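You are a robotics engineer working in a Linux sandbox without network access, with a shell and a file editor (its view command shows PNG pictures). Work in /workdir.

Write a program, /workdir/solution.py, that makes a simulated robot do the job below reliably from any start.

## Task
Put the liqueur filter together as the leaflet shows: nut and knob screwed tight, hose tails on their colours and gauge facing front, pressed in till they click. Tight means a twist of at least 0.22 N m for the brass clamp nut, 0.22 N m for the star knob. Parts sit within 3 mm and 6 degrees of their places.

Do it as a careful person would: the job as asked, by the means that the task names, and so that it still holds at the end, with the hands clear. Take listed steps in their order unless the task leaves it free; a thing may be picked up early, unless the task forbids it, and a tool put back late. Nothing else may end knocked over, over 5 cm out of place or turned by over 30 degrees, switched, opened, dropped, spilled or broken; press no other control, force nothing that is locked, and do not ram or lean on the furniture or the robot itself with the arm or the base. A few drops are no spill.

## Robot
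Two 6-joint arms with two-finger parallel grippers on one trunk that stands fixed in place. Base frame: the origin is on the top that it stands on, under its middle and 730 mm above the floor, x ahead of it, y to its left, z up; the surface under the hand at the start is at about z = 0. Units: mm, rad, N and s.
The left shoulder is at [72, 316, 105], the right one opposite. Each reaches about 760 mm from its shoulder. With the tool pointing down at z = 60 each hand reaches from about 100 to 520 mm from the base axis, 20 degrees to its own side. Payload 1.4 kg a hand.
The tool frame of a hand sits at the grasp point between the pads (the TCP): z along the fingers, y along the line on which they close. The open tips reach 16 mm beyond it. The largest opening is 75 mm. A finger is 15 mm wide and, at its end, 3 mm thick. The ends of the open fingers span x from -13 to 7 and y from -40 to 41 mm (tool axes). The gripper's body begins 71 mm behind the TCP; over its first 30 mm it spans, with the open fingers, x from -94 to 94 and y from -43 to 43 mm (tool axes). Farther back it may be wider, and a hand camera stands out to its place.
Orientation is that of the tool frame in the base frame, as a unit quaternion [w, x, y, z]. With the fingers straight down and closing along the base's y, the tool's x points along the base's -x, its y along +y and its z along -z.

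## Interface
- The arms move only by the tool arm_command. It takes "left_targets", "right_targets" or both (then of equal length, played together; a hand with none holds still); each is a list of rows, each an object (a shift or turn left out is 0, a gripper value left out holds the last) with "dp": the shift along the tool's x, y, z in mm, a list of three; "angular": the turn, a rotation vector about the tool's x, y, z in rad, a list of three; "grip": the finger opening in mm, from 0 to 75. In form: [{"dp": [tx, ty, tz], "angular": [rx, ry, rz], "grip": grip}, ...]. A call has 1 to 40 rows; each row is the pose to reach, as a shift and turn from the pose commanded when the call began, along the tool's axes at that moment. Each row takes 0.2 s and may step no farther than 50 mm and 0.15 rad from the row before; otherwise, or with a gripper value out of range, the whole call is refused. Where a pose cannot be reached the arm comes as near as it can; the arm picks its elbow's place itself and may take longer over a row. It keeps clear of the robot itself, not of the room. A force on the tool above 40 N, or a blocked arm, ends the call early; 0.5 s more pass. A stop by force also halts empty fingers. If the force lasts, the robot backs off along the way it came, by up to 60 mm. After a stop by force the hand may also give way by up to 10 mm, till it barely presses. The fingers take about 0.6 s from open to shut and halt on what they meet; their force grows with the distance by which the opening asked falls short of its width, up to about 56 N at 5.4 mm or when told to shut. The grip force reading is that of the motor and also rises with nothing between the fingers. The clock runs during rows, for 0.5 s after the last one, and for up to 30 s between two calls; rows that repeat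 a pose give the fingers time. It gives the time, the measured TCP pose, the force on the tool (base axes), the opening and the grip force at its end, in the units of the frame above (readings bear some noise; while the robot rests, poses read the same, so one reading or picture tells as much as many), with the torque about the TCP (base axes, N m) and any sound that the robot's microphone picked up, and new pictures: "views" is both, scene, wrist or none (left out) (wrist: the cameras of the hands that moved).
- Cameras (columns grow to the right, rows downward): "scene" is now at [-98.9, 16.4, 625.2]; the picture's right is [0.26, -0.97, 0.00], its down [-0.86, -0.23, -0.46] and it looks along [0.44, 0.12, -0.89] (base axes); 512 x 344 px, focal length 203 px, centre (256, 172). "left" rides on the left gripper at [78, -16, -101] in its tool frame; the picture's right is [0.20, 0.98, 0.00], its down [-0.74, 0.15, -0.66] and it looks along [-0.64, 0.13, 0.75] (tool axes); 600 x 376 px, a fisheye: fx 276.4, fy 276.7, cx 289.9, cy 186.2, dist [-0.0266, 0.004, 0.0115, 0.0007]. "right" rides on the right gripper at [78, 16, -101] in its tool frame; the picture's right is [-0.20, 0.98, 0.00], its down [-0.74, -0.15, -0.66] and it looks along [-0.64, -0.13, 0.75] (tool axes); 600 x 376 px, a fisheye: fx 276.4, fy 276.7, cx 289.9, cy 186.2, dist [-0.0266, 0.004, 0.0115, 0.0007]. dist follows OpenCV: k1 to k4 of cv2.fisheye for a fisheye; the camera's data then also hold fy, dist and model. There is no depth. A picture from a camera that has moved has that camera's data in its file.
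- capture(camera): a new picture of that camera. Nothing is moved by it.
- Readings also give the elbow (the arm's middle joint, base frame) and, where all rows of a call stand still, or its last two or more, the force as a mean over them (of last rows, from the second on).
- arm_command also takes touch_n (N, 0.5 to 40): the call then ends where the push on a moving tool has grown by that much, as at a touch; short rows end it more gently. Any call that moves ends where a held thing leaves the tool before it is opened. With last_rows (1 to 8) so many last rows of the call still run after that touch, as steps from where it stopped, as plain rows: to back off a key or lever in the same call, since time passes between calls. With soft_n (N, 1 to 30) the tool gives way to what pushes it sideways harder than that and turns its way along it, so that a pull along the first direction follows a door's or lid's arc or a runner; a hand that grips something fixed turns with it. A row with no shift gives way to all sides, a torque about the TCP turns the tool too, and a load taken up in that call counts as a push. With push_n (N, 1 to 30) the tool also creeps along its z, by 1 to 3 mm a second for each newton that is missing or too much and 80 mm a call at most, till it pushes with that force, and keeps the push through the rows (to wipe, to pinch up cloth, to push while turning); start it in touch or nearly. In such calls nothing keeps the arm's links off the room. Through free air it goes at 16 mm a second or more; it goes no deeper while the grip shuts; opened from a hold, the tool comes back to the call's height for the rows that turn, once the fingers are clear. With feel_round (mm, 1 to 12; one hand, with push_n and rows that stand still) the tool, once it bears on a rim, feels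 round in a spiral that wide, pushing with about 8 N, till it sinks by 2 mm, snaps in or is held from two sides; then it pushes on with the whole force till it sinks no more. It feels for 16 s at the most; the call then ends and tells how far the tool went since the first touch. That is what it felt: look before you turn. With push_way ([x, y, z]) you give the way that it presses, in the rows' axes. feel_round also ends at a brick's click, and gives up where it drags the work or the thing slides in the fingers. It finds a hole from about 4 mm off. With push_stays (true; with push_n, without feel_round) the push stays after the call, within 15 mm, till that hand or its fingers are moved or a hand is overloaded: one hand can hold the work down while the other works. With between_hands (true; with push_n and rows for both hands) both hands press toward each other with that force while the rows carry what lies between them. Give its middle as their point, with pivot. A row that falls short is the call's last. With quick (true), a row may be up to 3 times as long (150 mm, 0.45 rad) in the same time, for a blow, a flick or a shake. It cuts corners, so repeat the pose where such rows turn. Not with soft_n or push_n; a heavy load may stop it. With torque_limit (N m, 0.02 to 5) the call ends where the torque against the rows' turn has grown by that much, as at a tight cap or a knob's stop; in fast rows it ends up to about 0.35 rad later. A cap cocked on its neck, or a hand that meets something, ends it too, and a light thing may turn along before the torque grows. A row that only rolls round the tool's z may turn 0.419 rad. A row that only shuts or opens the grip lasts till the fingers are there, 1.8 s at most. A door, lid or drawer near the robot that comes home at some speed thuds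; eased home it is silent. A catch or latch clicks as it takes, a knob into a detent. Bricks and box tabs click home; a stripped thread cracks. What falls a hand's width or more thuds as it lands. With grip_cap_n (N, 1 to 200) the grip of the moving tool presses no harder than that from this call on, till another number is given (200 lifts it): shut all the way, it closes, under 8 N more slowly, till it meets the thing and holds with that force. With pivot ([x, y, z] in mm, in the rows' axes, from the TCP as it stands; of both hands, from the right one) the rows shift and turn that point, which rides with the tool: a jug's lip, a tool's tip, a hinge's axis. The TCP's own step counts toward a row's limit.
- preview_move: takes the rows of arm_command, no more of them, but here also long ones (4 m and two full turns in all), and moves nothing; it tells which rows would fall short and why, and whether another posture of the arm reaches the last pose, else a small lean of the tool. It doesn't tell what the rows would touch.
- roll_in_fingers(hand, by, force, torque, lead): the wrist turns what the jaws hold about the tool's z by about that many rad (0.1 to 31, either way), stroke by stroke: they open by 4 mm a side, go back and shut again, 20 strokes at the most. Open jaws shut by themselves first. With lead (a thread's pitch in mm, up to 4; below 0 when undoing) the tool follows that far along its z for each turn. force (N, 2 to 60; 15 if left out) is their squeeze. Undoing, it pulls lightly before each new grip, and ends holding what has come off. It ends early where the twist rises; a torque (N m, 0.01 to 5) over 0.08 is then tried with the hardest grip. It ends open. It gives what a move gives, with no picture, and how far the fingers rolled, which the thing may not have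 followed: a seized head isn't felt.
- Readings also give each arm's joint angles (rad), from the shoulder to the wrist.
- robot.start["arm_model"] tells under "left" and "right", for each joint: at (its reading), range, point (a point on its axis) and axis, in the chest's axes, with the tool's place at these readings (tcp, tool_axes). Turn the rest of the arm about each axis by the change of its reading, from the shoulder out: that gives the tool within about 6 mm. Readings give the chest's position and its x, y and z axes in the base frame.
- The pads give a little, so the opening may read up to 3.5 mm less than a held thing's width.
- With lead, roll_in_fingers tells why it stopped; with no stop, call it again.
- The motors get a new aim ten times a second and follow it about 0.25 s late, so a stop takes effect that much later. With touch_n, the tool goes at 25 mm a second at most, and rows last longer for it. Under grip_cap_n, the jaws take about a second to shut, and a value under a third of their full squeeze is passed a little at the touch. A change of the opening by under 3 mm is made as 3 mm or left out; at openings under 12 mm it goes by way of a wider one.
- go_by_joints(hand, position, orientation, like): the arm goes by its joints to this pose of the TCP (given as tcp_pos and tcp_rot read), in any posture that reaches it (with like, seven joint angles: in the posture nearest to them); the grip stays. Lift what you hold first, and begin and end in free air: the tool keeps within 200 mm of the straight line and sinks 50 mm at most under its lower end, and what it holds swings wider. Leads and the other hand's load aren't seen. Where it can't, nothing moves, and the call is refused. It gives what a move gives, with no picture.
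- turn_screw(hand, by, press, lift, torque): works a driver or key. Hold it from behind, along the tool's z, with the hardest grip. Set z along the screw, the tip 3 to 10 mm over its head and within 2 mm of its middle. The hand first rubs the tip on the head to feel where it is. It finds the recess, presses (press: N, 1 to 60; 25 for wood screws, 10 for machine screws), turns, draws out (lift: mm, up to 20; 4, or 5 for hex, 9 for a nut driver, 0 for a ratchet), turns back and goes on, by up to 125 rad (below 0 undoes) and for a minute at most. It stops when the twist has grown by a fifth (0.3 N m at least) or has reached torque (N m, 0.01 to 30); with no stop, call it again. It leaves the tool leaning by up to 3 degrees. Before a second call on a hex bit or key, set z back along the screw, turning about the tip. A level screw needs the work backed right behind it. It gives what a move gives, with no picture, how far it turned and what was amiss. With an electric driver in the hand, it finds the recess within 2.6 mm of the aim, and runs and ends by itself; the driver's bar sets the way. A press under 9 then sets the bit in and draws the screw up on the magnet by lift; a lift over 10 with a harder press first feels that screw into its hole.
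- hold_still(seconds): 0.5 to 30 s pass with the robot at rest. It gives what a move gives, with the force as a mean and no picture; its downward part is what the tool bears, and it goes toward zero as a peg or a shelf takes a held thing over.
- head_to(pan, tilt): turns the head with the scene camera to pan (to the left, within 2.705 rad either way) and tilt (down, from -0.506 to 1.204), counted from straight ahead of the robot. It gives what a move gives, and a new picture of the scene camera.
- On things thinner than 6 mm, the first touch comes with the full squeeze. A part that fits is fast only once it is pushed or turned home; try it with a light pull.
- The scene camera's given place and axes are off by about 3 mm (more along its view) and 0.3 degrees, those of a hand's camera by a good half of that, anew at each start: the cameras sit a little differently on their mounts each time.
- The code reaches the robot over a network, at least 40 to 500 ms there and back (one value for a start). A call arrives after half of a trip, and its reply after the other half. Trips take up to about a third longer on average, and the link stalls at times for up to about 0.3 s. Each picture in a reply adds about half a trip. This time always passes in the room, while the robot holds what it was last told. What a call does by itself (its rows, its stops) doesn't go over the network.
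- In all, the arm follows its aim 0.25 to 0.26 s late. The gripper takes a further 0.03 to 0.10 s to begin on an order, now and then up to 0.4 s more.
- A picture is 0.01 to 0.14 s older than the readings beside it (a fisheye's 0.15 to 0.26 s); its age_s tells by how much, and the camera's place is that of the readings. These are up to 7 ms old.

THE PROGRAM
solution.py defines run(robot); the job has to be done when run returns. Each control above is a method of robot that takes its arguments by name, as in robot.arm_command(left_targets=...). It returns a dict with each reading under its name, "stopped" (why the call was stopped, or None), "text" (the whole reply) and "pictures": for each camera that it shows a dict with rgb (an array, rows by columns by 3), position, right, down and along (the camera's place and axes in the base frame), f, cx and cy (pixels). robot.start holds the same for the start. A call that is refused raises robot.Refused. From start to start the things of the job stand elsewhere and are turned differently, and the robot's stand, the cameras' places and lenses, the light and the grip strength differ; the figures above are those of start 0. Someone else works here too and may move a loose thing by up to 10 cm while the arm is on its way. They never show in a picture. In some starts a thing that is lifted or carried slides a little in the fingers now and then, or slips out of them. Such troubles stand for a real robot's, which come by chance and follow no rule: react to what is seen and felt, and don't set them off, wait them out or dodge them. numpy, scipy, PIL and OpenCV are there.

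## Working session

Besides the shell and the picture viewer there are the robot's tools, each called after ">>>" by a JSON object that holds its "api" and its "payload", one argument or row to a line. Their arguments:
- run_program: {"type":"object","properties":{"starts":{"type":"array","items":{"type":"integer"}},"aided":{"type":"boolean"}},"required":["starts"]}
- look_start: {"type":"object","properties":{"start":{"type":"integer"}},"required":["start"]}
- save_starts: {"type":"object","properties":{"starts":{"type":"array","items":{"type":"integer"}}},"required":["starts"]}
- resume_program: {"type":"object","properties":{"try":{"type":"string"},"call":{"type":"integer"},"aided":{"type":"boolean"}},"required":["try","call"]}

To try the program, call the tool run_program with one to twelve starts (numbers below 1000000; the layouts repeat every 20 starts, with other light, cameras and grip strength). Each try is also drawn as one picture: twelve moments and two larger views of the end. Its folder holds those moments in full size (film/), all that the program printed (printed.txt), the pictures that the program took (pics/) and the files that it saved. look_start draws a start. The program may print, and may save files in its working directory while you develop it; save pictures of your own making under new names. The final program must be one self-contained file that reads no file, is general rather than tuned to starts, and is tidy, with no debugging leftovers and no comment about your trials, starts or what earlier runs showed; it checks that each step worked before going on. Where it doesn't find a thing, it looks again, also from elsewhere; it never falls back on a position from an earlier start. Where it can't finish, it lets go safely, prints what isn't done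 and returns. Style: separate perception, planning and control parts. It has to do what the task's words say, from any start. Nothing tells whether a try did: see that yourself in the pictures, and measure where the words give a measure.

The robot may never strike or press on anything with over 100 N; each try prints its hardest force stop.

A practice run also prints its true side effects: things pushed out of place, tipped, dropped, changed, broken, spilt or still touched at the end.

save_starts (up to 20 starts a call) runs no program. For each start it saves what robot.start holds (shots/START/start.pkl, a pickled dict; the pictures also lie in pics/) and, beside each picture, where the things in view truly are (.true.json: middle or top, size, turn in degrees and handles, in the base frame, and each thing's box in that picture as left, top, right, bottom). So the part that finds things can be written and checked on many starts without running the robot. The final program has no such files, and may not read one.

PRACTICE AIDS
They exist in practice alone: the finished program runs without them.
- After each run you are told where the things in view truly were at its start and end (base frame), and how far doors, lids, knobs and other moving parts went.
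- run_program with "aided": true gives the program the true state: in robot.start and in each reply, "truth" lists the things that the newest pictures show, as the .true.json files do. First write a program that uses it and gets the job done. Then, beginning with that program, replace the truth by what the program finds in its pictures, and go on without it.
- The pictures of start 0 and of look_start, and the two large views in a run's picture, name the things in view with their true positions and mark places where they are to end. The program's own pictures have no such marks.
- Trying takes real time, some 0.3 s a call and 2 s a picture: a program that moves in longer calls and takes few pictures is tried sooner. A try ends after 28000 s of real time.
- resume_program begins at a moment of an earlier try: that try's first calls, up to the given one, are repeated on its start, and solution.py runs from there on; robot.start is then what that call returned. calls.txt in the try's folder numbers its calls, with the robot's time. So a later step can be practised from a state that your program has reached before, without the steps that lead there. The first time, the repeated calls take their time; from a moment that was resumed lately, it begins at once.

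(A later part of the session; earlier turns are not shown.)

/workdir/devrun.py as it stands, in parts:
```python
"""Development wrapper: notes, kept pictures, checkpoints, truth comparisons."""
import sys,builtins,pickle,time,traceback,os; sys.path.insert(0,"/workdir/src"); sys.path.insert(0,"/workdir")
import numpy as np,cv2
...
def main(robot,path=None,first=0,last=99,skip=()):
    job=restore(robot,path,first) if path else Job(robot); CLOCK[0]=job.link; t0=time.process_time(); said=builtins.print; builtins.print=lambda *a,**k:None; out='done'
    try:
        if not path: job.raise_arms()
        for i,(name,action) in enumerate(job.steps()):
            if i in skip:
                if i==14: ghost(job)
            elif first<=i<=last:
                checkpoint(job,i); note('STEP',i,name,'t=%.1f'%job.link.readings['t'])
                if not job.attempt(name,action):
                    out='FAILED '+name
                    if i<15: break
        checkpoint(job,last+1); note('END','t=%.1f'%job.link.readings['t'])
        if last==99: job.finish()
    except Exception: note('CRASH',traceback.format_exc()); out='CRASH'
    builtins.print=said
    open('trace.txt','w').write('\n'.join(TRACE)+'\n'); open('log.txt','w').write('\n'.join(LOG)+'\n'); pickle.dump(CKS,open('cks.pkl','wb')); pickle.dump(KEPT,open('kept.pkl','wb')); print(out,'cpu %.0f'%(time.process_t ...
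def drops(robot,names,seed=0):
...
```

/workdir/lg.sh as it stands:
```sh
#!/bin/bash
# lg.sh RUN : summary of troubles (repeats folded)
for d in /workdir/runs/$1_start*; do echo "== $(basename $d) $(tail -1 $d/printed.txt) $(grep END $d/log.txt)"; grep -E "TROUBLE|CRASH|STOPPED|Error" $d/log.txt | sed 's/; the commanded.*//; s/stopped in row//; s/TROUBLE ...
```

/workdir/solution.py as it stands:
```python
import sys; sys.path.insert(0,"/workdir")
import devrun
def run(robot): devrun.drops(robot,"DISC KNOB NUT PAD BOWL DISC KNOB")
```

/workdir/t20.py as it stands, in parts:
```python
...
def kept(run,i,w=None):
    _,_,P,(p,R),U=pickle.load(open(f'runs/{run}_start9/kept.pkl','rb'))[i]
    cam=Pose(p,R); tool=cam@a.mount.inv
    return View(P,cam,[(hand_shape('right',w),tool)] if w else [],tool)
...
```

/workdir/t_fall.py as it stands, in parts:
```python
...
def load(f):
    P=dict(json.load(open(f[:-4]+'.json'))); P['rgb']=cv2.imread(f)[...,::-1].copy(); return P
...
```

```bash
cd /workdir; python3 show.py 045s227:129-131+045s220:23-25 3 420; grep -n "#23\|#24\|#25\|TRUE" runs/045_start220/log.txt | head -12 | cut -c1-160; grep -n "#129\|#130\|#131\|TRUE.*disc" runs/045_start227/log.txt | head -12 | cut -c1-160
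```

```text
63:  137    TRUE fell DISC [402.0, 342.0, 15.0] tilt 156
68:  150 see drain disc 0.84 0.81 1.00 [-2.8  0.3  3.   0.  -0.7  0.1] #23
69:  154 see drain disc 0.81 0.77 1.00 [-0.3 -0.   0.2  0.   0.3 -0. ] #24
72:  163 load 0.77 0.86 [ 0.4  0.1 -0.5 -0.1  0.3  0.2] #25
73:  163    TRUE held drain disc [ 0.9 -0.8 -0.4] tilt 156 yaw -94 [19.0, 59.0]
75:  184    TRUE let go drain disc [-2.  -1.4 51.9] tilt 179 yaw -125 [52.0, 63.0]
86:  217    TRUE fell KNOB [205.0, 345.0, 21.0] tilt 0
136:  415    TRUE fell NUT [209.0, 435.0, 15.0] tilt 0
151:  466    TRUE held clamp nut [-110.1  214.9  -54.1] tilt 0 yaw -174 [8.0, 22.0]
153:  488    TRUE let go clamp nut [ 97.4 467.6   4. ] tilt 0 yaw -174 [8.0, 22.0]
164:  530    TRUE fell PAD [284.0, 432.0, 18.0] tilt 0
174:  565    TRUE held filter pad [-35.  -27.7 -27.2] tilt 0 yaw -174 [16.0, 20.0]
91:  260    TRUE held drain disc [ 1.1 -2.8 -1.4] tilt 9 yaw 59 [19.0, 42.0]
93:  281    TRUE let go drain disc [-0.3 -1.2  1. ] tilt 0 yaw -12 [0.0, 10.0]
287: 1162 see drain disc 0.94 0.90 1.00 [-1.3  1.9  2.7 -0.1 -0.  -0. ] #129
288: 1166 see drain disc 0.91 0.86 1.00 [ 0.7  0.1  0.3 -0.   0.1 -0. ] #130
291: 1174 load 0.82 0.86 [-0.4 -0.  -0.1  0.1  0.2 -0. ] #131
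292: 1174    TRUE held drain disc [ 2.9 -3.1 -0.8] tilt 180 yaw 117 [18.0, 29.0]
294: 1194    TRUE let go drain disc [ 0.3 -0.6 -1.8] tilt 180 yaw 107 [0.0, 10.0]Traceback (most recent call last):
  File "/workdir/show.py", line 17, in <module>
    a=sys.argv[1:]; show(a[0],*[int(x) for x in a[1:]])
                    ~~~~^^^^^^^^^^^^^^^^^^^^^^^^^^^^^^^
  File "/workdir/show.py", line 7, in show
    run,idx=spec.split(':'); d=sorted(glob.glob(f'/workdir/runs/{run.replace("s","_start")}'))[-1]; K=pickle.load(open(d+'/kept.pkl','rb'))
                                                                                                                  ~~~~^^^^^^^^^^^^^^^^^^^^
FileNotFoundError: [Errno 2] No such file or directory: '/workdir/runs/045_start227/kept.pkl'
```

```bash
cd /workdir; ls -la runs/04[2-5]*/kept.pkl | awk '{print $5/1e6, $9}'; ls shots | head -30 | tr '\n' ' '; ls start0/pics; df -h /workdir | tail -1; grep -h "TRUE.*disc" runs/04[34]*/log.txt | grep -E "tilt (1[0-9][0-9]|[5-9][0-9])" | head
```

```text
11.1311 runs/042_start100/kept.pkl
7.94104 runs/042_start104/kept.pkl
30.3792 runs/042_start105/kept.pkl
11.8344 runs/042_start107/kept.pkl
15.9247 runs/042_start116/kept.pkl
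28.999 runs/042_start119/kept.pkl
36.7943 runs/043_start210/kept.pkl
32.1419 runs/044_start211/kept.pkl
39.2531 runs/044_start218/kept.pkl
30.2821 runs/045_start229/kept.pkl
0 1 10 11 12 13 14 15 16 17 18 19 2 3 4 5 6 7 8 9 000_left.json
000_left.png
000_right.json
000_right.png
000_scene.json
000_scene.png
/dev/vda        252G  2.3G   79G   3% /
```

```bash
cd /workdir; grep -nE "TRUE|STEP|TROUBLE" runs/045_start229/log.txt | cut -c1-150 | head -50
```

```text
1:    6 STEP 0 find the parts
52:   80 STEP 1 draw the base near
63:  153 STEP 2 DISC t=153.0
72:  190    TRUE fell DISC [370.0, 6.0, 5.0] tilt 0
82:  222    TRUE held drain disc [ 0.8 -0.2 -1.3] tilt 0 yaw -59 [23.0, 33.0]
84:  236    TRUE let go drain disc [ 0.6  0.4 -0.5] tilt 0 yaw -64 [0.0, 10.0]
86:  236 STEP 3 KNOB t=236.2
95:  271    TRUE fell KNOB [270.0, 212.0, 21.0] tilt 180
104:  288 TROUBLE again KNOB no hand can take the star knob
114:  340 TROUBLE again KNOB no hand can take the star knob
125:  391 TROUBLE again KNOB no hand can take the star knob
133:  434 TROUBLE again KNOB no hand can take the star knob
134:  467 STEP 4 NUT t=467.4
143:  505    TRUE fell NUT [199.0, 48.0, 57.0] tilt 90
154:  533    TRUE held clamp nut [-1.7  3.  -1.1] tilt 90 yaw 166 [54.0, 103.0]
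156:  555    TRUE let go clamp nut [  8.3   4.5 -12.3] tilt 180 yaw -70 [0.0, 14.0]
158:  555 TROUBLE down NUT something has moved the clamp nut
160:  558 STEP 5 PAD t=557.8
169:  597    TRUE fell PAD [238.0, -4.0, 9.0] tilt 15
181:  633    TRUE held filter pad [ 0.9  0.5 -2. ] tilt 15 yaw 107 [20.0, 43.0]
183:  650    TRUE let go filter pad [ 0.1  0.3 -6.8] tilt 0 yaw -176 [0.0, 4.0]
185:  650 STEP 6 BOWL t=650.3
194:  685    TRUE fell BOWL [461.0, 125.0, 38.0] tilt 93
204:  715    TRUE held bowl [ 0.7 -3.9 -3.6] tilt 90 yaw -101 [-11.0, 102.0]
205:  715 TROUBLE down BOWL the bowl cannot be put down as it is held
208:  722 TROUBLE down BOWL the bowl cannot be put down as it is held
211:  726 TROUBLE down BOWL the bowl cannot be put down as it is held
214:  730 TROUBLE down BOWL the bowl cannot be put down as it is held
215:  730 STEP 7 DISC t=730.0
216:  730 TROUBLE fetch DISC the bowl cannot be put down as it is held
219:  734 TROUBLE fetch DISC the bowl cannot be put down as it is held
222:  738 TROUBLE fetch DISC the bowl cannot be put down as it is held
225:  742 TROUBLE fetch DISC the bowl cannot be put down as it is held
226:  742 STEP 8 KNOB t=741.5
227:  742 TROUBLE fetch KNOB the bowl cannot be put down as it is held
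230:  745 TROUBLE fetch KNOB the bowl cannot be put down as it is held
233:  749 TROUBLE fetch KNOB the bowl cannot be put down as it is held
236:  753 TROUBLE fetch KNOB the bowl cannot be put down as it is held
237:  753 TROUBLE set down a part the bowl cannot be put down as it is held
240:  757 TROUBLE set down a part the bowl cannot be put down as it is held
243:  760 TROUBLE set down a part the bowl cannot be put down as it is held
246:  764 TROUBLE set down a part the bowl cannot be put down as it is held
```

```bash
cd /workdir; grep -nE "#[0-9]+" runs/045_start229/log.txt | sed -n '1,200p' | awk '{print $1,$2,$3,$4,$5,$NF}' | tr '\n' ';' | cut -c1-3500
```

```text
9: 80 errors [ 0.2 #19;54: 114 base 0.83 0.83 #20;65: 157 see drain disc #21;66: 162 see drain disc #22;69: 170 load 0.81 0.85 #23;73: 192 changes [([351.8, 10.6, #25;77: 209 see drain disc #26;78: 214 see drain disc #27;81: 222 load 0.86 0.91 #28;83: 224 load 0.84 0.91 #29;85: 236 see drain disc #30;88: 244 see star knob #31;89: 248 see star knob #32;92: 256 load 0.79 0.92 #33;96: 274 changes [([ 57.5, #35;98: 278 found star knob #37;106: 325 changes [([ 54.9, #39;108: 330 found star knob #41;116: 377 changes [([ 56.4, #43;118: 381 found star knob #45;128: 428 found star knob #47;136: 470 see clamp nut #48;137: 475 see clamp nut #49;140: 483 load 0.89 0.69 #50;144: 508 changes [([200.4, 52.7, #52;149: 520 see clamp nut #53;150: 525 see clamp nut #54;153: 533 load 0.84 0.74 #55;155: 539 load 0.80 0.74 #56;157: 555 see clamp nut #57;162: 563 see filter pad #58;163: 568 see filter pad #59;166: 576 load 0.88 0.86 #60;170: 600 changes [([229.9, 0.4, #62;176: 619 see filter pad #63;177: 624 see filter pad #64;180: 633 load 0.84 0.87 #65;182: 639 load 0.72 0.87 #66;184: 650 see filter pad #67;187: 655 see bowl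 0.74 #68;188: 659 see bowl 0.72 #69;191: 667 load 0.66 0.78 #70;195: 687 changes [([464.8, 131.9, #72;199: 702 see bowl 0.64 #73;200: 707 see bowl 0.66 #74;203: 715 load 0.73 0.65 #75;206: 721 load 0.58 0.65 #76;209: 725 load 0.61 0.64 #77;212: 728 load 0.60 0.65 #78;217: 732 load 0.62 0.64 #79;220: 736 load 0.62 0.64 #80;223: 740 load 0.60 0.65 #81;228: 744 load 0.59 0.64 #82;231: 748 load 0.60 0.65 #83;234: 752 load 0.58 0.64 #84;238: 755 load 0.57 0.65 #85;241: 759 load 0.61 0.65 #86;244: 763 load 0.59 0.65 #87;
```

```bash
cd /workdir; cat sub.py; python3 - <<'E'
import re
s=open('devrun.py').read()
s=s.replace('''sys.path.insert(0,"/workdir/src"); sys.path.insert(0,"/workdir")''','''HERE=os.path.dirname(os.path.abspath(__file__)); sys.path.insert(0,HERE if HERE.endswith("frozen") else "/workdir/src")''')
s=s.replace("pickle.dump(KEPT,open('kept.pkl','wb'))","dump_kept()")
s=s.replace("CKS={}\n","""CKS={}
def dump_kept():
    for i in range(0,len(KEPT),60): pickle.dump(KEPT[i:i+60],open('kept%s.pkl'%('%02d'%(i//60) if i else ''),'wb'))
def load_kept(d):
    import glob
    return [k for f in sorted(glob.glob(d+'/kept*.pkl')) for k in pickle.load(open(f,'rb'))]
""",1)
open('devrun.py','w').write(s)
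s=open('show.py').read()
s=s.replace("K=pickle.load(open(d+'/kept.pkl','rb'))","K=[k for f in sorted(glob.glob(d+'/kept*.pkl')) for k in pickle.load(open(f,'rb'))]")
open('show.py','w').write(s)
E
cat > stub.sh <<'E'
#!/bin/bash
# stub.sh "args after robot" [function]
rm -rf /workdir/frozen; mkdir /workdir/frozen; cp /workdir/src/*.py /workdir/devrun.py /workdir/frozen/
printf 'import sys; sys.path.insert(0,"/workdir/frozen")\nimport devrun\ndef run(robot): devrun.%s(robot%s)\n' "${2:-main}" "${1:+, $1}" > /workdir/solution.py; cat /workdir/solution.py
E
grep -l "kept.pkl" *.py | tr '\n' ' '; cat t_fall.py; cat sim.py | head -60
```

```text
def sub(f,a,b,n=1):
    s=open('/workdir/src/'+f).read(); assert s.count(a)>=1,(f,a); open('/workdir/src/'+f,'w').write(s.replace(a,b,n))
def block(f,start,end,new):
    s=open('/workdir/src/'+f).read(); i=s.index(start); j=s.index(end,i+len(start)); open('/workdir/src/'+f,'w').write(s[:i]+new+s[j:])
cover.py exp_catch.py t18.py t19.py t20.py t21.py t23.py t24.py t27.py t31.py t32.py t40.py t41.py t42.py t43.py t44.py t45.py t_hang.py import devrun,sys,glob,json; from devrun import *
def load(f):
    P=dict(json.load(open(f[:-4]+'.json'))); P['rgb']=cv2.imread(f)[...,::-1].copy(); return P
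def hand_view(job,f):
    arm=job.arms['right' in f]; P=load(f); return arm.view_at(P,arm.true_joints(camera_pose(P)@arm.given_mount.inv)-arm.offset)
def head(job,f):
    P=load(f); v=View(P,camera_pose(P)); v.outlines=[p.pose(p.kind.shape.hull) for p in job.world.parts]
    for a in job.arms:
        q=a.parking; globe=unit(corners(*[(-1,0,1)]*3)); v.outlines+=[s[:3]+1.1*s[3]*globe for s in np.vstack(link_spheres(*a.chain.frames(q)[:2]))[3:]]
    return v
if __name__=='__main__':
  for run,ck,kind,a,b,pics in (('044_start211',8,PAD,'058','385',['386_left','395_right','352_left']),('044_start217',12,BOWL,'049','410',['406_right','424_right','422_right'])):
    d='runs/'+run; j0=restore(None,d,2); job=restore(None,d,ck); w=job.world
    if kind is BOWL: w.parts=[p for p in w.parts if p.kind is not BOWL]
    job.earlier=head(j0,f'{d}/pics/{a}_scene.png'); rays=changes(job.earlier,head(job,f'{d}/pics/{b}_scene.png')); print([job.earlier.at_height(r,20) for r in rays])
    V=[hand_view(job,f'{d}/pics/{p}.png') for p in pics]
    for v in V: v.blockers+=[(p.kind.shape,p.pose) for p in w.parts if p.mounted]
    LOG.clear(); t=time.time(); job.take_stock(V,[kind],rays[:3]); print('\n'.join(LOG),'%.1f s'%(time.time()-t))
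    for p in w.loose(kind):
        goal=rod_goal(BOWL_SEAT,4) if kind is BOWL else rod_goal(SLEEVE_TOP-7,0); t=time.time()
        m=Planner(w,job.arms,[]).next_move([p],goal); print(p.pose.p,p.pose.axis,m and (m.arm.hand,m.cost,m.grasp.family,m.goal is goal),'%.1f s'%(time.time()-t))
"""Offline run of the planning logic from a checkpoint, with ideal sight and an ideal arm."""
import devrun,time,sys,zlib; from devrun import *
import d_planning
rng=np.random.default_rng(0); WORST=[]
class Fake(Arm):
    want=16
    q=property(lambda s:s._q); width=property(lambda s:s._w)
    def follow(s,path,pace=0,rest=0,push=(0,0,0),dither=False,grip=None,**o):
        if grip is not None: s._w=grip
        s._q=np.array(path[-1]); s.link.readings['t']+=1
        if push[2]<-10: s.link.clicks+=1
        return {'short':False,'stopped':None}
    def stay(s,rows=1,grip=None,**o):
        if grip: s._w=grip
        return {'short':False,'stopped':None}
    def squeeze(s,f): s._w=s.held_width if s.load else s.want-1
    def gives_to_pull(s,f): return False
    def reading(s,n): return 0
    def haul(s,goal): s.line(goal)
class Sim(Job):
    def look(s,*a,**k): return None
    def see_part(s,v,part,r):
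        if r==10: part.pose=part.pose.stepped(rng.normal(size=6)*[1.5,1.5,.7,0,0,.01])
    def see_load(s,arm,v):
        if not getattr(arm.load,'shaken',0): arm.load.pose=arm.load.pose.stepped(rng.normal(size=6)*[1,.4,1,.012,.015,.008]); arm.load.shaken=1
        return True
    def see_base(s,v): return s.world.base
    def aim(s,arm,r,seat): return s.world.base@seat
    def is_seated(s,v,p): return True
    def locate_base(s): return s.world.base
    def grip(s,move): move.arm.want=move.grasp.width; move.part.shaken=0; s.was=(move.part.kind,move.part.pose); Job.grip(s,move)
    def let_go(s,arm,pose,m):
        if not m and norm(flat(pose.p-s.world.base.p))>110: pose=pose.shifted(-UP*pose(arm.load.kind.shape.hull)[:,2].min())
        return Job.let_go(s,arm,pose,m)
    def pull_tight(s,st): return True
    def tighten(s,kind,seat,height,depth):
        st=plan_strokes(s.world,s.arms,s.world.base(UP*height),depth); s.park(st.arm.other); s.travel(st.arm,raised(st.arm,st.arm.joints(st.tool(0),0),height+35),58); note('strokes',st.arm.hand,st.pitch,st.sweep); s.world.mounted(kind)[0].pose=s.world.base@Pose(UP*seat)
    def search(s,kind,near=None):
        if s.missing(kind)>0: s.world.parts.append(s.lost)
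def sim(path,ck,first=None,change=None,last=99):
    job=restore(None,path,ck); job.__class__=Sim; CLOCK[0]=job.link; LOG.clear(); TRUTH.clear()
    job.link.robot.Refused=ValueError
    for a in job.arms: q=a.q; a.__class__=Fake; a._q=q; a._w=75
    w=job.world; lose=w.lose
    def l(p,why): job.lost=p; return lose(p,why)
    w.lose=l; job.choose_parking()
    if change: change(job)
    said=builtins.print; builtins.print=lambda *a,**k:None; t=time.time()
    for i,(name,action) in enumerate(job.steps()):
        if (first or ck)<=i<=last:
            note('STEP',i,name)
            if not job.attempt(name,action): note('FAILED',name)
            if i==1: note('base',w.base.p,w.base.yaw)
    builtins.print=said; return job,time.time()-t
def cleared(job):
    w=job.world; w.parts=[p for p in w.parts if p.kind in FITTINGS]; ghost(job)
def report(tag,t):
    print('==',tag,'%.0f s'%t); out=[]
    for l in LOG:
        if 'TROUBLE' in l or 'FAILED' in l or 'plan' in l and ('tail' in l or 'gauge' in l or 'direct' not in l or float(l.split(']')[1].split()[1])>5) or ' base [' in l: out.append(l[6:130] if 'CRASH' not in l else l[6:40]+' ... '+l.strip()[-230:])
```

```bash
cd /workdir; ./stub.sh; python3 -c "
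import sys; sys.path.insert(0,'/workdir/frozen'); import devrun, g_job; print(devrun.__file__, g_job.__file__)"
```

```text
import sys; sys.path.insert(0,"/workdir/frozen")
import devrun
def run(robot): devrun.main(robot)
/workdir/frozen/devrun.py /workdir/frozen/g_job.py
```

>>> {"api": "run_program", "payload": {
  "starts": [240,244,245,247,249,253],
  "aided": true
}}

```text
start 240: the program ran to its end; ended at 1387 s after 303 calls; force stops 0; side effects: none; picture: runs/046_start240/film.png
truly, at the start (base frame, mm): filter base middle [303.0, 155.0, 81.0], turned -98.0 degrees; drain disc middle [362.0, 519.0, 13.0], turned 88.0 degrees; filter pad middle [287.0, 522.0, 18.0], turned 88.0 degrees; drain disc middle [358.0, 430.0, 13.0], turned 88.0 degrees; filter pad middle [284.0, 432.0, 18.0], turned 88.0 degrees; drain disc middle [355.0, 340.0, 13.0], turned 88.0 degrees; filter pad middle [280.0, 343.0, 18.0], turned 88.0 degrees; drain disc middle [56.0, 467.0, 5.0], turned -107.0 degrees; bowl seal middle [322.0, -73.0, 19.0], turned 94.0 degrees; filter bowl middle [395.0, -250.0, 60.0], turned -129.0 degrees; brass clamp nut middle [209.0, 435.0, 15.0], turned 88.0 degrees; star knob middle [205.0, 345.0, 21.0], turned 88.0 degrees; blue hose tail middle [207.0, -73.0, 33.0], turned -86.0 degrees; yellow hose tail middle [211.0, -143.0, 33.0], turned -86.0 degrees; pressure gauge middle [216.0, -212.0, 44.0], turned -86.0 degrees; disc board middle [284.0, 432.0, 11.0], turned -92.0 degrees
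truly, at the end (base frame, mm): filter base middle [303.0, 155.0, 81.0], turned -98.0 degrees; drain disc middle [303.0, 155.0, 57.0], turned 37.0 degrees; filter pad middle [303.0, 154.0, 92.0], turned 24.0 degrees; drain disc middle [302.0, 154.0, 85.0], turned 37.0 degrees; filter pad middle [303.0, 155.0, 64.0], turned 38.0 degrees; drain disc middle [303.0, 154.0, 71.0], turned 50.0 degrees; filter pad middle [303.0, 156.0, 78.0], turned 18.0 degrees; drain disc middle [151.0, 143.0, 5.0], turned 144.0 degrees; bowl seal middle [302.0, 156.0, 43.0], turned 114.0 degrees; filter bowl middle [395.0, -250.0, 60.0], turned -129.0 degrees; brass clamp nut middle [209.0, 435.0, 15.0], turned 88.0 degrees; star knob middle [205.0, 345.0, 21.0], turned 88.0 degrees; blue hose tail middle [207.0, -73.0, 33.0], turned -86.0 degrees; yellow hose tail middle [211.0, -143.0, 33.0], turned -86.0 degrees; pressure gauge middle [216.0, -212.0, 44.0], turned -86.0 degrees; disc board middle [284.0, 432.0, 11.0], turned -92.0 degrees
FAILED stack drain disc 4 cpu 142

start 244: the program ran to its end; ended at 5030 s after 1448 calls; force stops 0; side effects: none; picture: runs/046_start244/film.png
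truly, at the start (base frame, mm): filter base middle [358.0, 9.0, 81.0], turned -172.0 degrees; drain disc middle [409.0, 407.0, 13.0], turned 90.0 degrees; filter pad middle [325.0, 381.0, 18.0], turned 91.0 degrees; drain disc middle [402.0, 292.0, 13.0], turned 91.0 degrees; filter pad middle [327.0, 291.0, 18.0], turned 91.0 degrees; drain disc middle [404.0, 202.0, 13.0], turned 91.0 degrees; filter pad middle [329.0, 201.0, 18.0], turned 91.0 degrees; drain disc middle [224.0, 403.0, 13.0], turned 9.0 degrees; bowl seal middle [383.0, -218.0, 19.0], turned 90.0 degrees; filter bowl middle [370.0, -423.0, 59.0], turned 177.0 degrees; brass clamp nut middle [252.0, 289.0, 15.0], turned 91.0 degrees; star knob middle [246.0, 168.0, 21.0], turned -154.0 degrees; blue hose tail middle [284.0, -115.0, 12.0], turned -121.0 degrees; yellow hose tail middle [241.0, -289.0, 20.0], turned 0.0 degrees; pressure gauge middle [268.0, -351.0, 44.0], turned -90.0 degrees; disc board middle [327.0, 291.0, 11.0], turned -89.0 degrees
truly, at the end (base frame, mm): filter base middle [358.0, 58.0, 81.0], turned -174.0 degrees; drain disc middle [359.0, 58.0, 99.0], turned -115.0 degrees; bowl seal middle [357.0, 58.0, 42.0], turned 107.0 degrees; filter bowl middle [359.0, 57.0, 97.0], turned -62.0 degrees; brass clamp nut middle [358.0, 58.0, 111.0], turned 11.0 degrees; star knob middle [358.0, 58.0, 163.0], turned -140.0 degrees; pressure gauge middle [276.0, 73.0, 64.0], turned 81.0 degrees; bowl board middle [356.0, -279.0, 10.0], turned -90.0 degrees; disc board middle [327.0, 291.0, 11.0], turned -89.0 degrees; lemon print tea towel middle [580.0, 403.0, 18.0], its own corners [[672.0, 422.0, 1.0], [542.0, 514.0, 1.0], [521.0, 262.0, 1.0], [719.0, 391.0, 1.0]], 31% lying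 open; folded blue t-shirt middle [334.0, 828.0, 52.0], turned -90.0 degrees; folded blue t-shirt middle [335.0, 823.0, 31.0], turned -89.0 degrees; folded blue t-shirt middle [333.0, 830.0, 10.0], turned -91.0 degrees; terracotta tile middle [140.0, 838.0, 5.0], turned -90.0 degrees
FAILED press in the yellow tail cpu 732

start 245: the program ran to its end; ended at 1659 s after 423 calls; force stops 2, the hardest at 40 N; side effects: fl disc3 is still touched; picture: runs/046_start245/film.png
truly, at the start (base frame, mm): filter base middle [407.0, -4.0, 81.0], turned 78.0 degrees; drain disc middle [401.0, 379.0, 13.0], turned 90.0 degrees; filter pad middle [326.0, 379.0, 18.0], turned 90.0 degrees; drain disc middle [401.0, 289.0, 13.0], turned 90.0 degrees; filter pad middle [326.0, 289.0, 18.0], turned 90.0 degrees; drain disc middle [412.0, 208.0, 13.0], turned -55.0 degrees; filter pad middle [326.0, 199.0, 18.0], turned 90.0 degrees; drain disc middle [213.0, 402.0, 12.0], turned -79.0 degrees; bowl seal middle [392.0, -238.0, 19.0], turned 86.0 degrees; filter bowl middle [446.0, -406.0, 60.0], turned -98.0 degrees; brass clamp nut middle [251.0, 289.0, 15.0], turned 90.0 degrees; star knob middle [244.0, 167.0, 21.0], turned 161.0 degrees; blue hose tail middle [274.0, -173.0, 20.0], turned 33.0 degrees; yellow hose tail middle [272.0, -292.0, 33.0], turned -94.0 degrees; pressure gauge middle [219.0, -306.0, 17.0], turned 22.0 degrees; bowl board middle [357.0, -298.0, 10.0], turned -94.0 degrees
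truly, at the end (base frame, mm): filter base middle [213.0, 382.0, 81.0], turned 56.0 degrees; drain disc middle [213.0, 383.0, 85.0], turned 14.0 degrees; drain disc middle [213.0, 382.0, 71.0], turned 34.0 degrees; drain disc middle [212.0, 382.0, 57.0], turned -101.0 degrees; filter pad middle [212.0, 382.0, 92.0], turned 102.0 degrees; drain disc middle [213.0, 382.0, 107.0], turned -89.0 degrees; bowl seal middle [213.0, 382.0, 43.0], turned 141.0 degrees; filter bowl middle [446.0, -406.0, 60.0], turned -98.0 degrees; blue hose tail middle [274.0, -173.0, 20.0], turned 33.0 degrees; yellow hose tail middle [272.0, -292.0, 33.0], turned -94.0 degrees; pressure gauge middle [219.0, -306.0, 17.0], turned 22.0 degrees; bowl board middle [357.0, -298.0, 10.0], turned -94.0 degrees; disc board middle [419.0, 543.0, 11.0], turned -128.0 degrees; lemon print tea towel middle [589.0, 406.0, 18.0], its own corners [[675.0, 420.0, 1.0], [572.0, 523.0, 1.0], [538.0, 269.0, 1.0], [720.0, 390.0, 1.0]], 29% lying open
FAILED stack drain disc 4 cpu 157

start 247: the program ran to its end; ended at 1599 s after 385 calls; force stops 0; side effects: none; picture: runs/046_start247/film.png
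truly, at the start (base frame, mm): filter base middle [354.0, -78.0, 81.0], turned -91.0 degrees; drain disc middle [404.0, 320.0, 13.0], turned 87.0 degrees; filter pad middle [326.0, 279.0, 18.0], turned 90.0 degrees; drain disc middle [401.0, 189.0, 13.0], turned 90.0 degrees; filter pad middle [326.0, 189.0, 18.0], turned 90.0 degrees; drain disc middle [401.0, 99.0, 13.0], turned 90.0 degrees; filter pad middle [326.0, 99.0, 18.0], turned 90.0 degrees; drain disc middle [83.0, 155.0, 5.0], turned 173.0 degrees; bowl seal middle [385.0, -334.0, 19.0], turned 85.0 degrees; filter bowl middle [462.0, -463.0, 60.0], turned -1.0 degrees; brass clamp nut middle [256.0, 161.0, 15.0], turned -136.0 degrees; star knob middle [251.0, 99.0, 21.0], turned 90.0 degrees; blue hose tail middle [261.0, -241.0, 12.0], turned 127.0 degrees; yellow hose tail middle [264.0, -386.0, 33.0], turned -95.0 degrees; pressure gauge middle [204.0, -430.0, 20.0], turned -5.0 degrees; bowl board middle [349.0, -393.0, 10.0], turned -95.0 degrees
truly, at the end (base frame, mm): filter base middle [207.0, -23.0, 81.0], turned -94.0 degrees; drain disc middle [208.0, -22.0, 85.0], turned 7.0 degrees; drain disc middle [208.0, -23.0, 57.0], turned 42.0 degrees; filter pad middle [207.0, -22.0, 92.0], turned 77.0 degrees; drain disc middle [207.0, -22.0, 71.0], turned 55.0 degrees; drain disc middle [172.0, 492.0, 5.0], turned -37.0 degrees; bowl seal middle [207.0, -24.0, 43.0], turned 142.0 degrees; filter bowl middle [462.0, -463.0, 60.0], turned -1.0 degrees; brass clamp nut middle [253.0, 195.0, 15.0], turned -140.0 degrees; star knob middle [244.0, 133.0, 21.0], turned 86.0 degrees; blue hose tail middle [261.0, -241.0, 12.0], turned 127.0 degrees; yellow hose tail middle [264.0, -386.0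, 33.0], turned -95.0 degrees; pressure gauge middle [204.0, -430.0, 20.0], turned -5.0 degrees; bowl board middle [349.0, -393.0, 10.0], turned -95.0 degrees; folded blue t-shirt middle [334.0, 728.0, 52.0], turned -90.0 degrees; disc board middle [325.0, 219.0, 11.0], turned -94.0 degrees
FAILED stack drain disc 4 cpu 167

start 249: the program ran to its end; ended at 1432 s after 356 calls; force stops 1, the hardest at 48 N; side effects: fl pad2 is still touched; fl disc3 is still touched; picture: runs/046_start249/film.png
truly, at the start (base frame, mm): filter base middle [351.0, -2.0, 81.0], turned -88.0 degrees; drain disc middle [412.0, 420.0, 13.0], turned -80.0 degrees; filter pad middle [313.0, 381.0, 18.0], turned 90.0 degrees; drain disc middle [406.0, 334.0, 13.0], turned 68.0 degrees; filter pad middle [313.0, 291.0, 18.0], turned 90.0 degrees; drain disc middle [389.0, 201.0, 13.0], turned 90.0 degrees; filter pad middle [314.0, 201.0, 18.0], turned 90.0 degrees; drain disc middle [112.0, 418.0, 5.0], turned -10.0 degrees; bowl seal middle [383.0, -219.0, 19.0], turned 90.0 degrees; filter bowl middle [454.0, -325.0, 60.0], turned 15.0 degrees; brass clamp nut middle [223.0, 269.0, 15.0], turned 76.0 degrees; star knob middle [239.0, 201.0, 21.0], turned 90.0 degrees; blue hose tail middle [268.0, -211.0, 33.0], turned -90.0 degrees; yellow hose tail middle [239.0, -297.0, 20.0], turned 92.0 degrees; pressure gauge middle [268.0, -351.0, 44.0], turned -90.0 degrees; bowl board middle [353.0, -281.0, 10.0], turned -90.0 degrees
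truly, at the end (base frame, mm): filter base middle [231.0, 334.0, 81.0], turned -94.0 degrees; drain disc middle [231.0, 334.0, 71.0], turned -163.0 degrees; drain disc middle [230.0, 334.0, 85.0], turned 16.0 degrees; drain disc middle [230.0, 333.0, 57.0], turned 30.0 degrees; filter pad middle [231.0, 333.0, 92.0], turned 63.0 degrees; drain disc middle [228.0, 335.0, 108.0], turned 25.0 degrees; bowl seal middle [230.0, 335.0, 43.0], turned 82.0 degrees; filter bowl middle [454.0, -325.0, 60.0], turned 15.0 degrees; brass clamp nut middle [285.0, 560.0, 15.0], turned 63.0 degrees; blue hose tail middle [268.0, -211.0, 33.0], turned -90.0 degrees; yellow hose tail middle [236.0, -297.0, 20.0], turned -177.0 degrees; pressure gauge middle [268.0, -351.0, 44.0], turned -90.0 degrees; bowl board middle [353.0, -281.0, 10.0], turned -90.0 degrees; disc board middle [380.0, 566.0, 11.0], turned -102.0 degrees; lemon print tea towel middle [581.0, 403.0, 18.0], its own corners [[672.0, 422.0, 1.0], [542.0, 514.0, 1.0], [531.0, 265.0, 1.0], [719.0, 390.0, 1.0]], 30% lying open
FAILED stack drain disc 4 cpu 126

start 253: the program ran to its end; ended at 1377 s after 352 calls; force stops 0; side effects: none; picture: runs/046_start253/film.png
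truly, at the start (base frame, mm): filter base middle [394.0, -189.0, 81.0], turned 95.0 degrees; drain disc middle [434.0, 204.0, 13.0], turned -97.0 degrees; filter pad middle [341.0, 202.0, 18.0], turned 89.0 degrees; drain disc middle [415.0, 111.0, 13.0], turned 89.0 degrees; filter pad middle [340.0, 112.0, 18.0], turned 89.0 degrees; drain disc middle [414.0, 21.0, 13.0], turned 89.0 degrees; filter pad middle [339.0, 22.0, 18.0], turned 89.0 degrees; drain disc middle [110.0, 131.0, 5.0], turned -129.0 degrees; bowl seal middle [356.0, -413.0, 19.0], turned 91.0 degrees; filter bowl middle [329.0, -588.0, 60.0], turned -119.0 degrees; brass clamp nut middle [265.0, 112.0, 15.0], turned 89.0 degrees; star knob middle [264.0, 22.0, 21.0], turned 89.0 degrees; blue hose tail middle [255.0, -351.0, 20.0], turned -64.0 degrees; yellow hose tail middle [243.0, -478.0, 33.0], turned -89.0 degrees; pressure gauge middle [244.0, -548.0, 44.0], turned -89.0 degrees; disc board middle [340.0, 112.0, 11.0], turned -91.0 degrees
truly, at the end (base frame, mm): filter base middle [316.0, -173.0, 81.0], turned 103.0 degrees; drain disc middle [306.0, 385.0, 5.0], turned -53.0 degrees; filter pad middle [317.0, -173.0, 92.0], turned 67.0 degrees; drain disc middle [316.0, -173.0, 71.0], turned 73.0 degrees; drain disc middle [316.0, -172.0, 57.0], turned 73.0 degrees; drain disc middle [316.0, -174.0, 85.0], turned 137.0 degrees; bowl seal middle [315.0, -172.0, 43.0], turned 88.0 degrees; filter bowl middle [329.0, -588.0, 60.0], turned -119.0 degrees; brass clamp nut middle [265.0, 112.0, 15.0], turned 89.0 degrees; star knob middle [264.0, 22.0, 21.0], turned 89.0 degrees; blue hose tail middle [255.0, -351.0, 20.0], turned -64.0 degrees; yellow hose tail middle [243.0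, -478.0, 33.0], turned -89.0 degrees; pressure gauge middle [244.0, -548.0, 44.0], turned -89.0 degrees; bowl board middle [328.0, -477.0, 10.0], turned -89.0 degrees; folded blue t-shirt middle [334.0, 628.0, 52.0], turned -90.0 degrees; folded blue t-shirt middle [335.0, 623.0, 31.0], turned -89.0 degrees
FAILED stack drain disc 4 cpu 157
```

```bash
cd /workdir; ./lg.sh 046 130 9; awk '/STEP 9/,0' runs/046_start240/log.txt | head -42 | cut -c1-140
```

```text
== 046_start240 FAILED stack drain disc 4 cpu 142  1358 END t=1358.5
 x9 645 stack drain disc 4 the drain disc caught on the rod
== 046_start244 FAILED press in the yellow tail cpu 732  5023 END t=5022.9
 1441 press in the gauge the camera does not find the gauge
 1468 press in the gauge no hand can take the gauge
 x7 1936 press in the gauge the gauge did not enter its port
 x3 3222 press in the blue tail the gauge did not enter its port
 3802 press in the blue tail the camera does not find the blue tail
 x5 3996 press in the yellow tail the camera does not find the yellow tail
 x4 4502 press in the yellow tail the yellow tail is nowhere to be seen
== 046_start245 FAILED stack drain disc 4 cpu 157  1610 END t=1610.2
 184 STOPPED  5 (left hand): the force on the tool passed its limit at 40 N (the readings are from after the stop)
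 214 STOPPED  6 (left hand): the force on the tool passed its limit at 40 N (the readings are from after the stop)
 254 STOPPED  1 (left hand): the held thing left the tool
 259 lay in the seal the fingers missed the seal
 708 STOPPED  6 (left hand): the held thing left the tool
 709 stack filter pad 3 the left arm was stopped on its way
 x9 888 stack drain disc 4 the drain disc caught on the rod
 1618 STOPPED  19 (left hand): the arm was blocked
 x9 1618 set down a part the left arm was stopped on its way
== 046_start247 FAILED stack drain disc 4 cpu 167  1567 END t=1566.9
 389 STOPPED  25 (right hand): the held thing left the tool
 390 stack filter pad 1 the filter pad has slid in the hand
 630 STOPPED  11 (left hand): the held thing left the tool
 631 stack filter pad 3 the left arm was stopped on its way
 x9 841 stack drain disc 4 the drain disc caught on the rod
== 046_start249 FAILED stack drain disc 4 cpu 126  1386 END t=1386.1
 x9 689 stack drain disc 4 the drain disc caught on the rod
 1393 STOPPED  18 (left hand): the force on the tool passed its limit at 48 N (the readings are from after the stop)
 x9 1393 set down a part the left arm was stopped on its way
 x9 1413 take the hand clear the left arm was stopped on its way
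== 046_start253 FAILED stack drain disc 4 cpu 157  1354 END t=1354.4
 427 stack filter pad 2 the filter pad has slid in the hand
 x2 634 stack filter pad 3 the filter pad caught on the rod
 786 stack filter pad 3 the rod does not show the filter pad
 x2 908 stack drain disc 4 the drain disc caught on the rod
 1026 stack drain disc 4 the base is not where it was
 1117 stack drain disc 4 the drain disc caught on the rod
 x3 1158 stack drain disc 4 the drain disc caught on the rod's end
 1316 stack drain disc 4 the drain disc caught on the rod
 1354 stack drain disc 4 the drain disc caught on the rod's end
  539 STEP 9 stack drain disc 4 t=538.8
  539 plan drain disc [ 55.8 468.4   9.1] left 1.28 (-20, 0, 0, (0.0), (0.0), (8.5)) 75 direct
  546 see drain disc 0.87 0.78 1.00 [-1.9 -3.5 -3.1 -0.   0.   0. ] #97
  551 see drain disc 0.84 0.75 1.00 [-0.5  1.2 -0.8 -0.  -0.   0. ] #98
  556 at [ 0.1 -0.9  3.2 -0.2  0.2 -0.1]
  558 width 57.10 27.10
  560 load 0.74 0.90 [ 0.5  0.6 -0.4 -0.1 -0.3 -0. ] #99
  570 load 0.72 0.90 [-0.2 -0.1  0.2 -0.1 -0.1 -0.1] #100
  570 base 0.89 0.45 351 [1.8 0.3 0.3 0.3 0.3 0. ] #101
  574 load 0.90 0.91 [ 3.6 -0.7 -3.4 -0.1 -0.2 -0.1] #102
  574 base 0.88 0.43 337 [0.6 1.3 0.1 0.4 0.3 0.2] #103
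  574 off [ 1.4  0.2  3.7 -0.4  0.3 -0.4]
  578 load 0.87 0.91 [ 0.  -0.  -0.1 -0.2 -0.2 -0.1] #104
  578 base 0.86 0.42 323 [-0.5 -1.1  0.5 -0.2  0.3 -0.1] #105
  578 off [-0.5  0.  -0.9  0.4  0.2  0.1]
  578    TRUE lined drain disc [  0.1  -1.  172. ] tilt 1 yaw 164 [167.0, 178.0]
  583 load 0.82 0.91 [-0.1  0.1  0.1 -0.  -0.3 -0. ] #106
  583 down 148.46 -0.18 0.59 [-0.1, 0.0, -0.6]
  605 load 0.72 0.91 [ 0.   0.1 -0.3 -0.1 -0.3 -0. ] #107
  605 down 90.40 5.73 0.23 [-2.5, 1.3, 2.8]
  625 load 0.71 0.91 [-0.1 -0.  -0.  -0.1 -0.2 -0. ] #108
  625 down 90.40 5.57 0.45 [-3.8, 2.4, 3.0]
  645 load 0.67 0.91 [-0.1  0.  -0.1 -0.  -0.2 -0. ] #109
  645 down 90.40 5.75 0.50 [-0.1, 1.5, 2.8]
  645 TROUBLE stack drain disc 4 the drain disc caught on the rod
  657 load 0.92 0.91 [-0.1 -0.1  0.2  0.   0.1  0. ] #110
  658 located 0.70 [307.3 157.4   0. ] -97.49
  666 load 0.83 0.91 [ 0.1 -0.  -0.2 -0.1 -0.  -0. ] #111
  666 base 0.88 0.35 270 [-1.  -1.2 -0.4  0.   0.2  0.2] #112
  670 load 0.80 0.91 [ 0. -0.  0. -0. -0. -0.] #113
  670 base 0.88 0.36 279 [ 0.2 -0.  -0.4  0.4  0.1 -0.2] #114
  670 off [ 0.7  1.  -0.7 -0.2 -0.1  0.2]
  670    TRUE lined drain disc [ -1.   -0.1 172. ] tilt 0 yaw 60 [167.0, 177.0]
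  675 load 0.87 0.91 [-0.1  0.   0.1 -0.1 -0.1 -0. ] #115
  675 down 147.63 0.02 0.71 [-1.3, -0.5, -0.3]
  697 load 0.79 0.91 [ 0.3 -0.1 -0.4  0.  -0.1  0. ] #116
  697 down 90.40 5.83 0.51 [-2.5, 1.5, 2.0]
  717 load 0.71 0.91 [ 0.1 -0.  -0.1  0.1 -0.1  0. ] #117
  717 down 90.40 6.05 0.38 [-2.9, 3.5, 2.2]
  737 load 0.77 0.90 [-0.  -0.  -0.1  0.1 -0.1  0. ] #118
  737 down 90.40 6.05 0.58 [-2.0, 0.2, 1.6]
  737 TROUBLE stack drain disc 4 the drain disc caught on the rod
```

```bash
cd /workdir; ls -l --time-style=full-iso runs/046*/log.txt runs/046*/solution.py | awk '{print $7,$9}' | cut -c1-8,19-; for s in 240 244 245 247 249 253; do echo $s $(awk '/STEP 9/{exit} / down /{printf "%s/%s ", $4,$5}' runs/046_start$s/log.txt); done; awk '/STEP 9/,/STEP 10/' runs/046_start244/log.txt | grep -E "down|seated"; awk '/STEP 12/,/STEP 13/' runs/046_start244/log.txt | grep -E "down|seated"; awk '/STEP 8/,/STEP 9/' runs/046_start253/log.txt | grep -vE " base | off " | cut -c1-130 | head -50
```

```text
22:16:46 runs/046_start240/log.txt
21:17:51 runs/046_start240/solution.py
23:45:23 runs/046_start244/log.txt
21:17:41 runs/046_start244/solution.py
22:31:45 runs/046_start245/log.txt
21:17:39 runs/046_start245/solution.py
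22:22:12 runs/046_start247/log.txt
21:17:41 runs/046_start247/solution.py
22:25:31 runs/046_start249/log.txt
21:17:41 runs/046_start249/solution.py
22:19:38 runs/046_start253/log.txt
21:17:53 runs/046_start253/solution.py
240 1.33/0.61 0.80/0.40 1.02/0.66 0.73/6.25 -0.03/0.48 0.00/0.57 -0.74/0.34 0.73/0.84 -0.73/0.77 -0.47/0.84 -0.21/0.68 0.26/0.51
244 0.40/0.16 -2.02/0.48 -3.06/0.56 -0.37/1.14 -0.81/0.27 0.05/0.25 -2.21/0.57 -0.39/1.34 0.47/0.33 1.54/5.20 -0.42/0.26 4.63/2.04 4.92/1.86 4.28/0.15
245 0.51/0.58 1.09/0.59 -0.13/0.92 1.41/14.17 -0.65/0.98 -0.18/1.12 -0.68/0.97 1.10/5.38 0.43/0.79 -0.56/1.96 0.80/0.86 2.30/1.13
247 -1.03/0.47 -0.14/1.87 -0.03/0.73 -0.96/0.93 -1.20/0.87 0.58/1.21 -1.59/1.20 0.18/0.70 1.13/0.96 0.77/0.82 1.74/0.48
249 -0.51/0.67 -0.15/0.66 0.60/0.52 0.39/14.36 -1.38/0.74 0.47/0.74 -0.11/0.83 0.78/0.80 -0.31/0.49 0.96/0.59 0.59/0.41 2.23/3.07
253 0.48/0.63 -0.81/0.67 0.07/0.40 0.47/4.74 -1.50/0.42 -0.93/0.52 -0.11/0.70 0.16/0.53 0.18/0.57 -0.61/0.30 1.12/0.61 -0.61/0.48 7.82/4.62 9.00/4.47 10.04/6.03 -1.88/0.79 10.40/4.04 10.31/3.41 8.79/14.76 -1.44/0.53 6.51/1.26 2.72/1.70
  677 down 148.33 0.98 0.26 [1.7, -0.4, 1.2]
  698 down 90.40 3.85 0.60 [-2.5, 2.0, 0.9]
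  701 seated 0.89 0.76 0.69 [-0.3 -0.1 -0.4  0.4  0.4 -0.2] #123
 1106 down 69.00 -0.35 0.31 [1.5, 2.2, -0.1]
 1114 seated 1.00 0.62 0.75 [-0.1 -1.7  0.5  0.  -0.1 -0.2] #154
  537 STEP 8 stack filter pad 3 t=536.8
  537 plan filter pad [341.7 201.5  16.3] right 1.01 (35, 0, 0, (0.0), (0.0), (3.0)) 75 direct
  542 see filter pad 0.84 0.83 1.00 [ 1.5  4.   7.9  0.4  0.  -0. ] #105
  550 see filter pad 0.79 0.76 1.00 [ 0.8 -0.4 -0.7 -0.   0.   0. ] #106
  555 at [ 0.1  1.6 -2.1 -0.   0.  -0. ]
  557 width 55.50 5.00
  559 load 0.67 0.84 [-0.9 -0.6  0.9  0.   0.4 -0. ] #107
  564 load 0.63 0.83 [ 0.8  0.5 -1.8 -0.  -0.7  0. ] #108
  568 load 0.63 0.83 [-0.2 -0.   0.3 -0.1 -0.2  0.1] #110
  568    TRUE lined filter pad [  0.7  -1.2 172. ] tilt 1 yaw -61 [170.0, 174.0]
  573 load 0.49 0.84 [-0.6 -0.1  0.8 -0.  -0.1  0. ] #112
  573 down 148.98 -0.61 0.48 [0.0, -0.2, -0.2]
  594 load 0.69 0.84 [ 1.2  0.2 -0.6  0.5 -3.7 -0.3] #113
  594 down 90.40 7.82 4.62 [-2.3, -0.1, 4.4]
  614 load 0.67 0.84 [ 0.2  0.  -1.5 -0.2  5.1  0.1] #114
  614 down 90.40 9.00 4.47 [-0.4, 0.7, 5.1]
  634 load 0.72 0.82 [ 1.1  0.1 -2.5 -0.2  7.   0.1] #115
  634 down 90.40 10.04 6.03 [-1.7, 1.1, 5.0]
  634 TROUBLE stack filter pad 3 the filter pad caught on the rod
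  642 load 0.85 0.83 [-0.5  0.2  0.3 -0.1 -0.5  0.2] #116
  643 located 0.70 [ 312.6 -173.    -0. ] 103.52
  649 load 0.59 0.83 [ 1.  -0.4 -1.   0.2  0.5 -0.2] #117
  653 load 0.67 0.82 [-0.9  0.3  1.1  0.  -0.1 -0. ] #119
  653    TRUE lined filter pad [  0.5  -2.2 169. ] tilt 1 yaw -67 [167.0, 171.0]
  658 load 0.65 0.83 [-0.5  0.1  0.7 -0.1  0.   0.1] #121
  658 down 149.33 -1.88 0.79 [0.0, -0.3, -0.5]
  679 load 0.66 0.82 [ 0.9 -0.  -2.3  0.   5.2 -0.1] #122
  679 down 90.40 10.40 4.04 [-2.0, -0.2, 5.6]
  698 load 0.86 0.75 [-2.1  0.9 -0.4 -0.3  5.  -0.1] #123
  698 down 90.40 10.31 3.41 [0.4, 0.9, 3.1]
  717 load 0.58 0.74 [ 0.4 -1.3 -5.9  0.8 15.6  0.5] #124
  717 down 90.40 8.79 14.76 [0.4, 0.9, 0.5]
  717 TROUBLE stack filter pad 3 the filter pad caught on the rod
  726 load 0.67 0.76 [ 0.6  0.  -0.8  0.  -0.1  0.7] #125
  727 located 0.73 [ 312.6 -173.    -0. ] 103.44
  734 load 0.82 0.75 [ 0.1  0.1  0.   0.1  0.2 -0.4] #126
  738 load 0.74 0.75 [-0.   0.   0.1  0.   0.1 -0. ] #128
  738    TRUE lined filter pad [  0.2   1.  170. ] tilt 1 yaw -38 [167.0, 172.0]
  743 load 0.75 0.75 [ 0.3  0.1 -0.3  0.  -0.  -0. ] #130
  743 down 148.00 -1.44 0.53 [0.4, 0.7, -0.6]
  764 load 0.88 0.35 [-0.7 -0.4 -0.2  0.   0.2  0. ] #131
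  764 down 90.40 6.51 1.26 [-1.3, 1.5, 0.2]
  783 load 0.79 0.25 [ 3.5  0.3  3.8  0.1  2.1 -0.5] #132
  783 down 90.40 2.72 1.70 [-3.6, 0.5, 0.3]
  786    TRUE let go filter pad [ 0.7 -1.2 92. ] tilt 0 yaw -37 [90.0, 94.0]
  786 seated 0.38 0.80 1.00 [ 0.4  0.5  0.1  0.6 -0.9 -0. ] #134
  786 TROUBLE stack filter pad 3 the rod does not show the filter pad
  792 located 0.75 [ 312.6 -173.    -0. ] 103.47
  802 seated 0.93 0.77 0.89 [ 0.7  0.7  0.2  0.3 -0.3 -0.3] #136
  802 seated 0.99 0.71 0.59 [-2.6  1.9  0.2 -0.  -0.5 -0.6] #138
```

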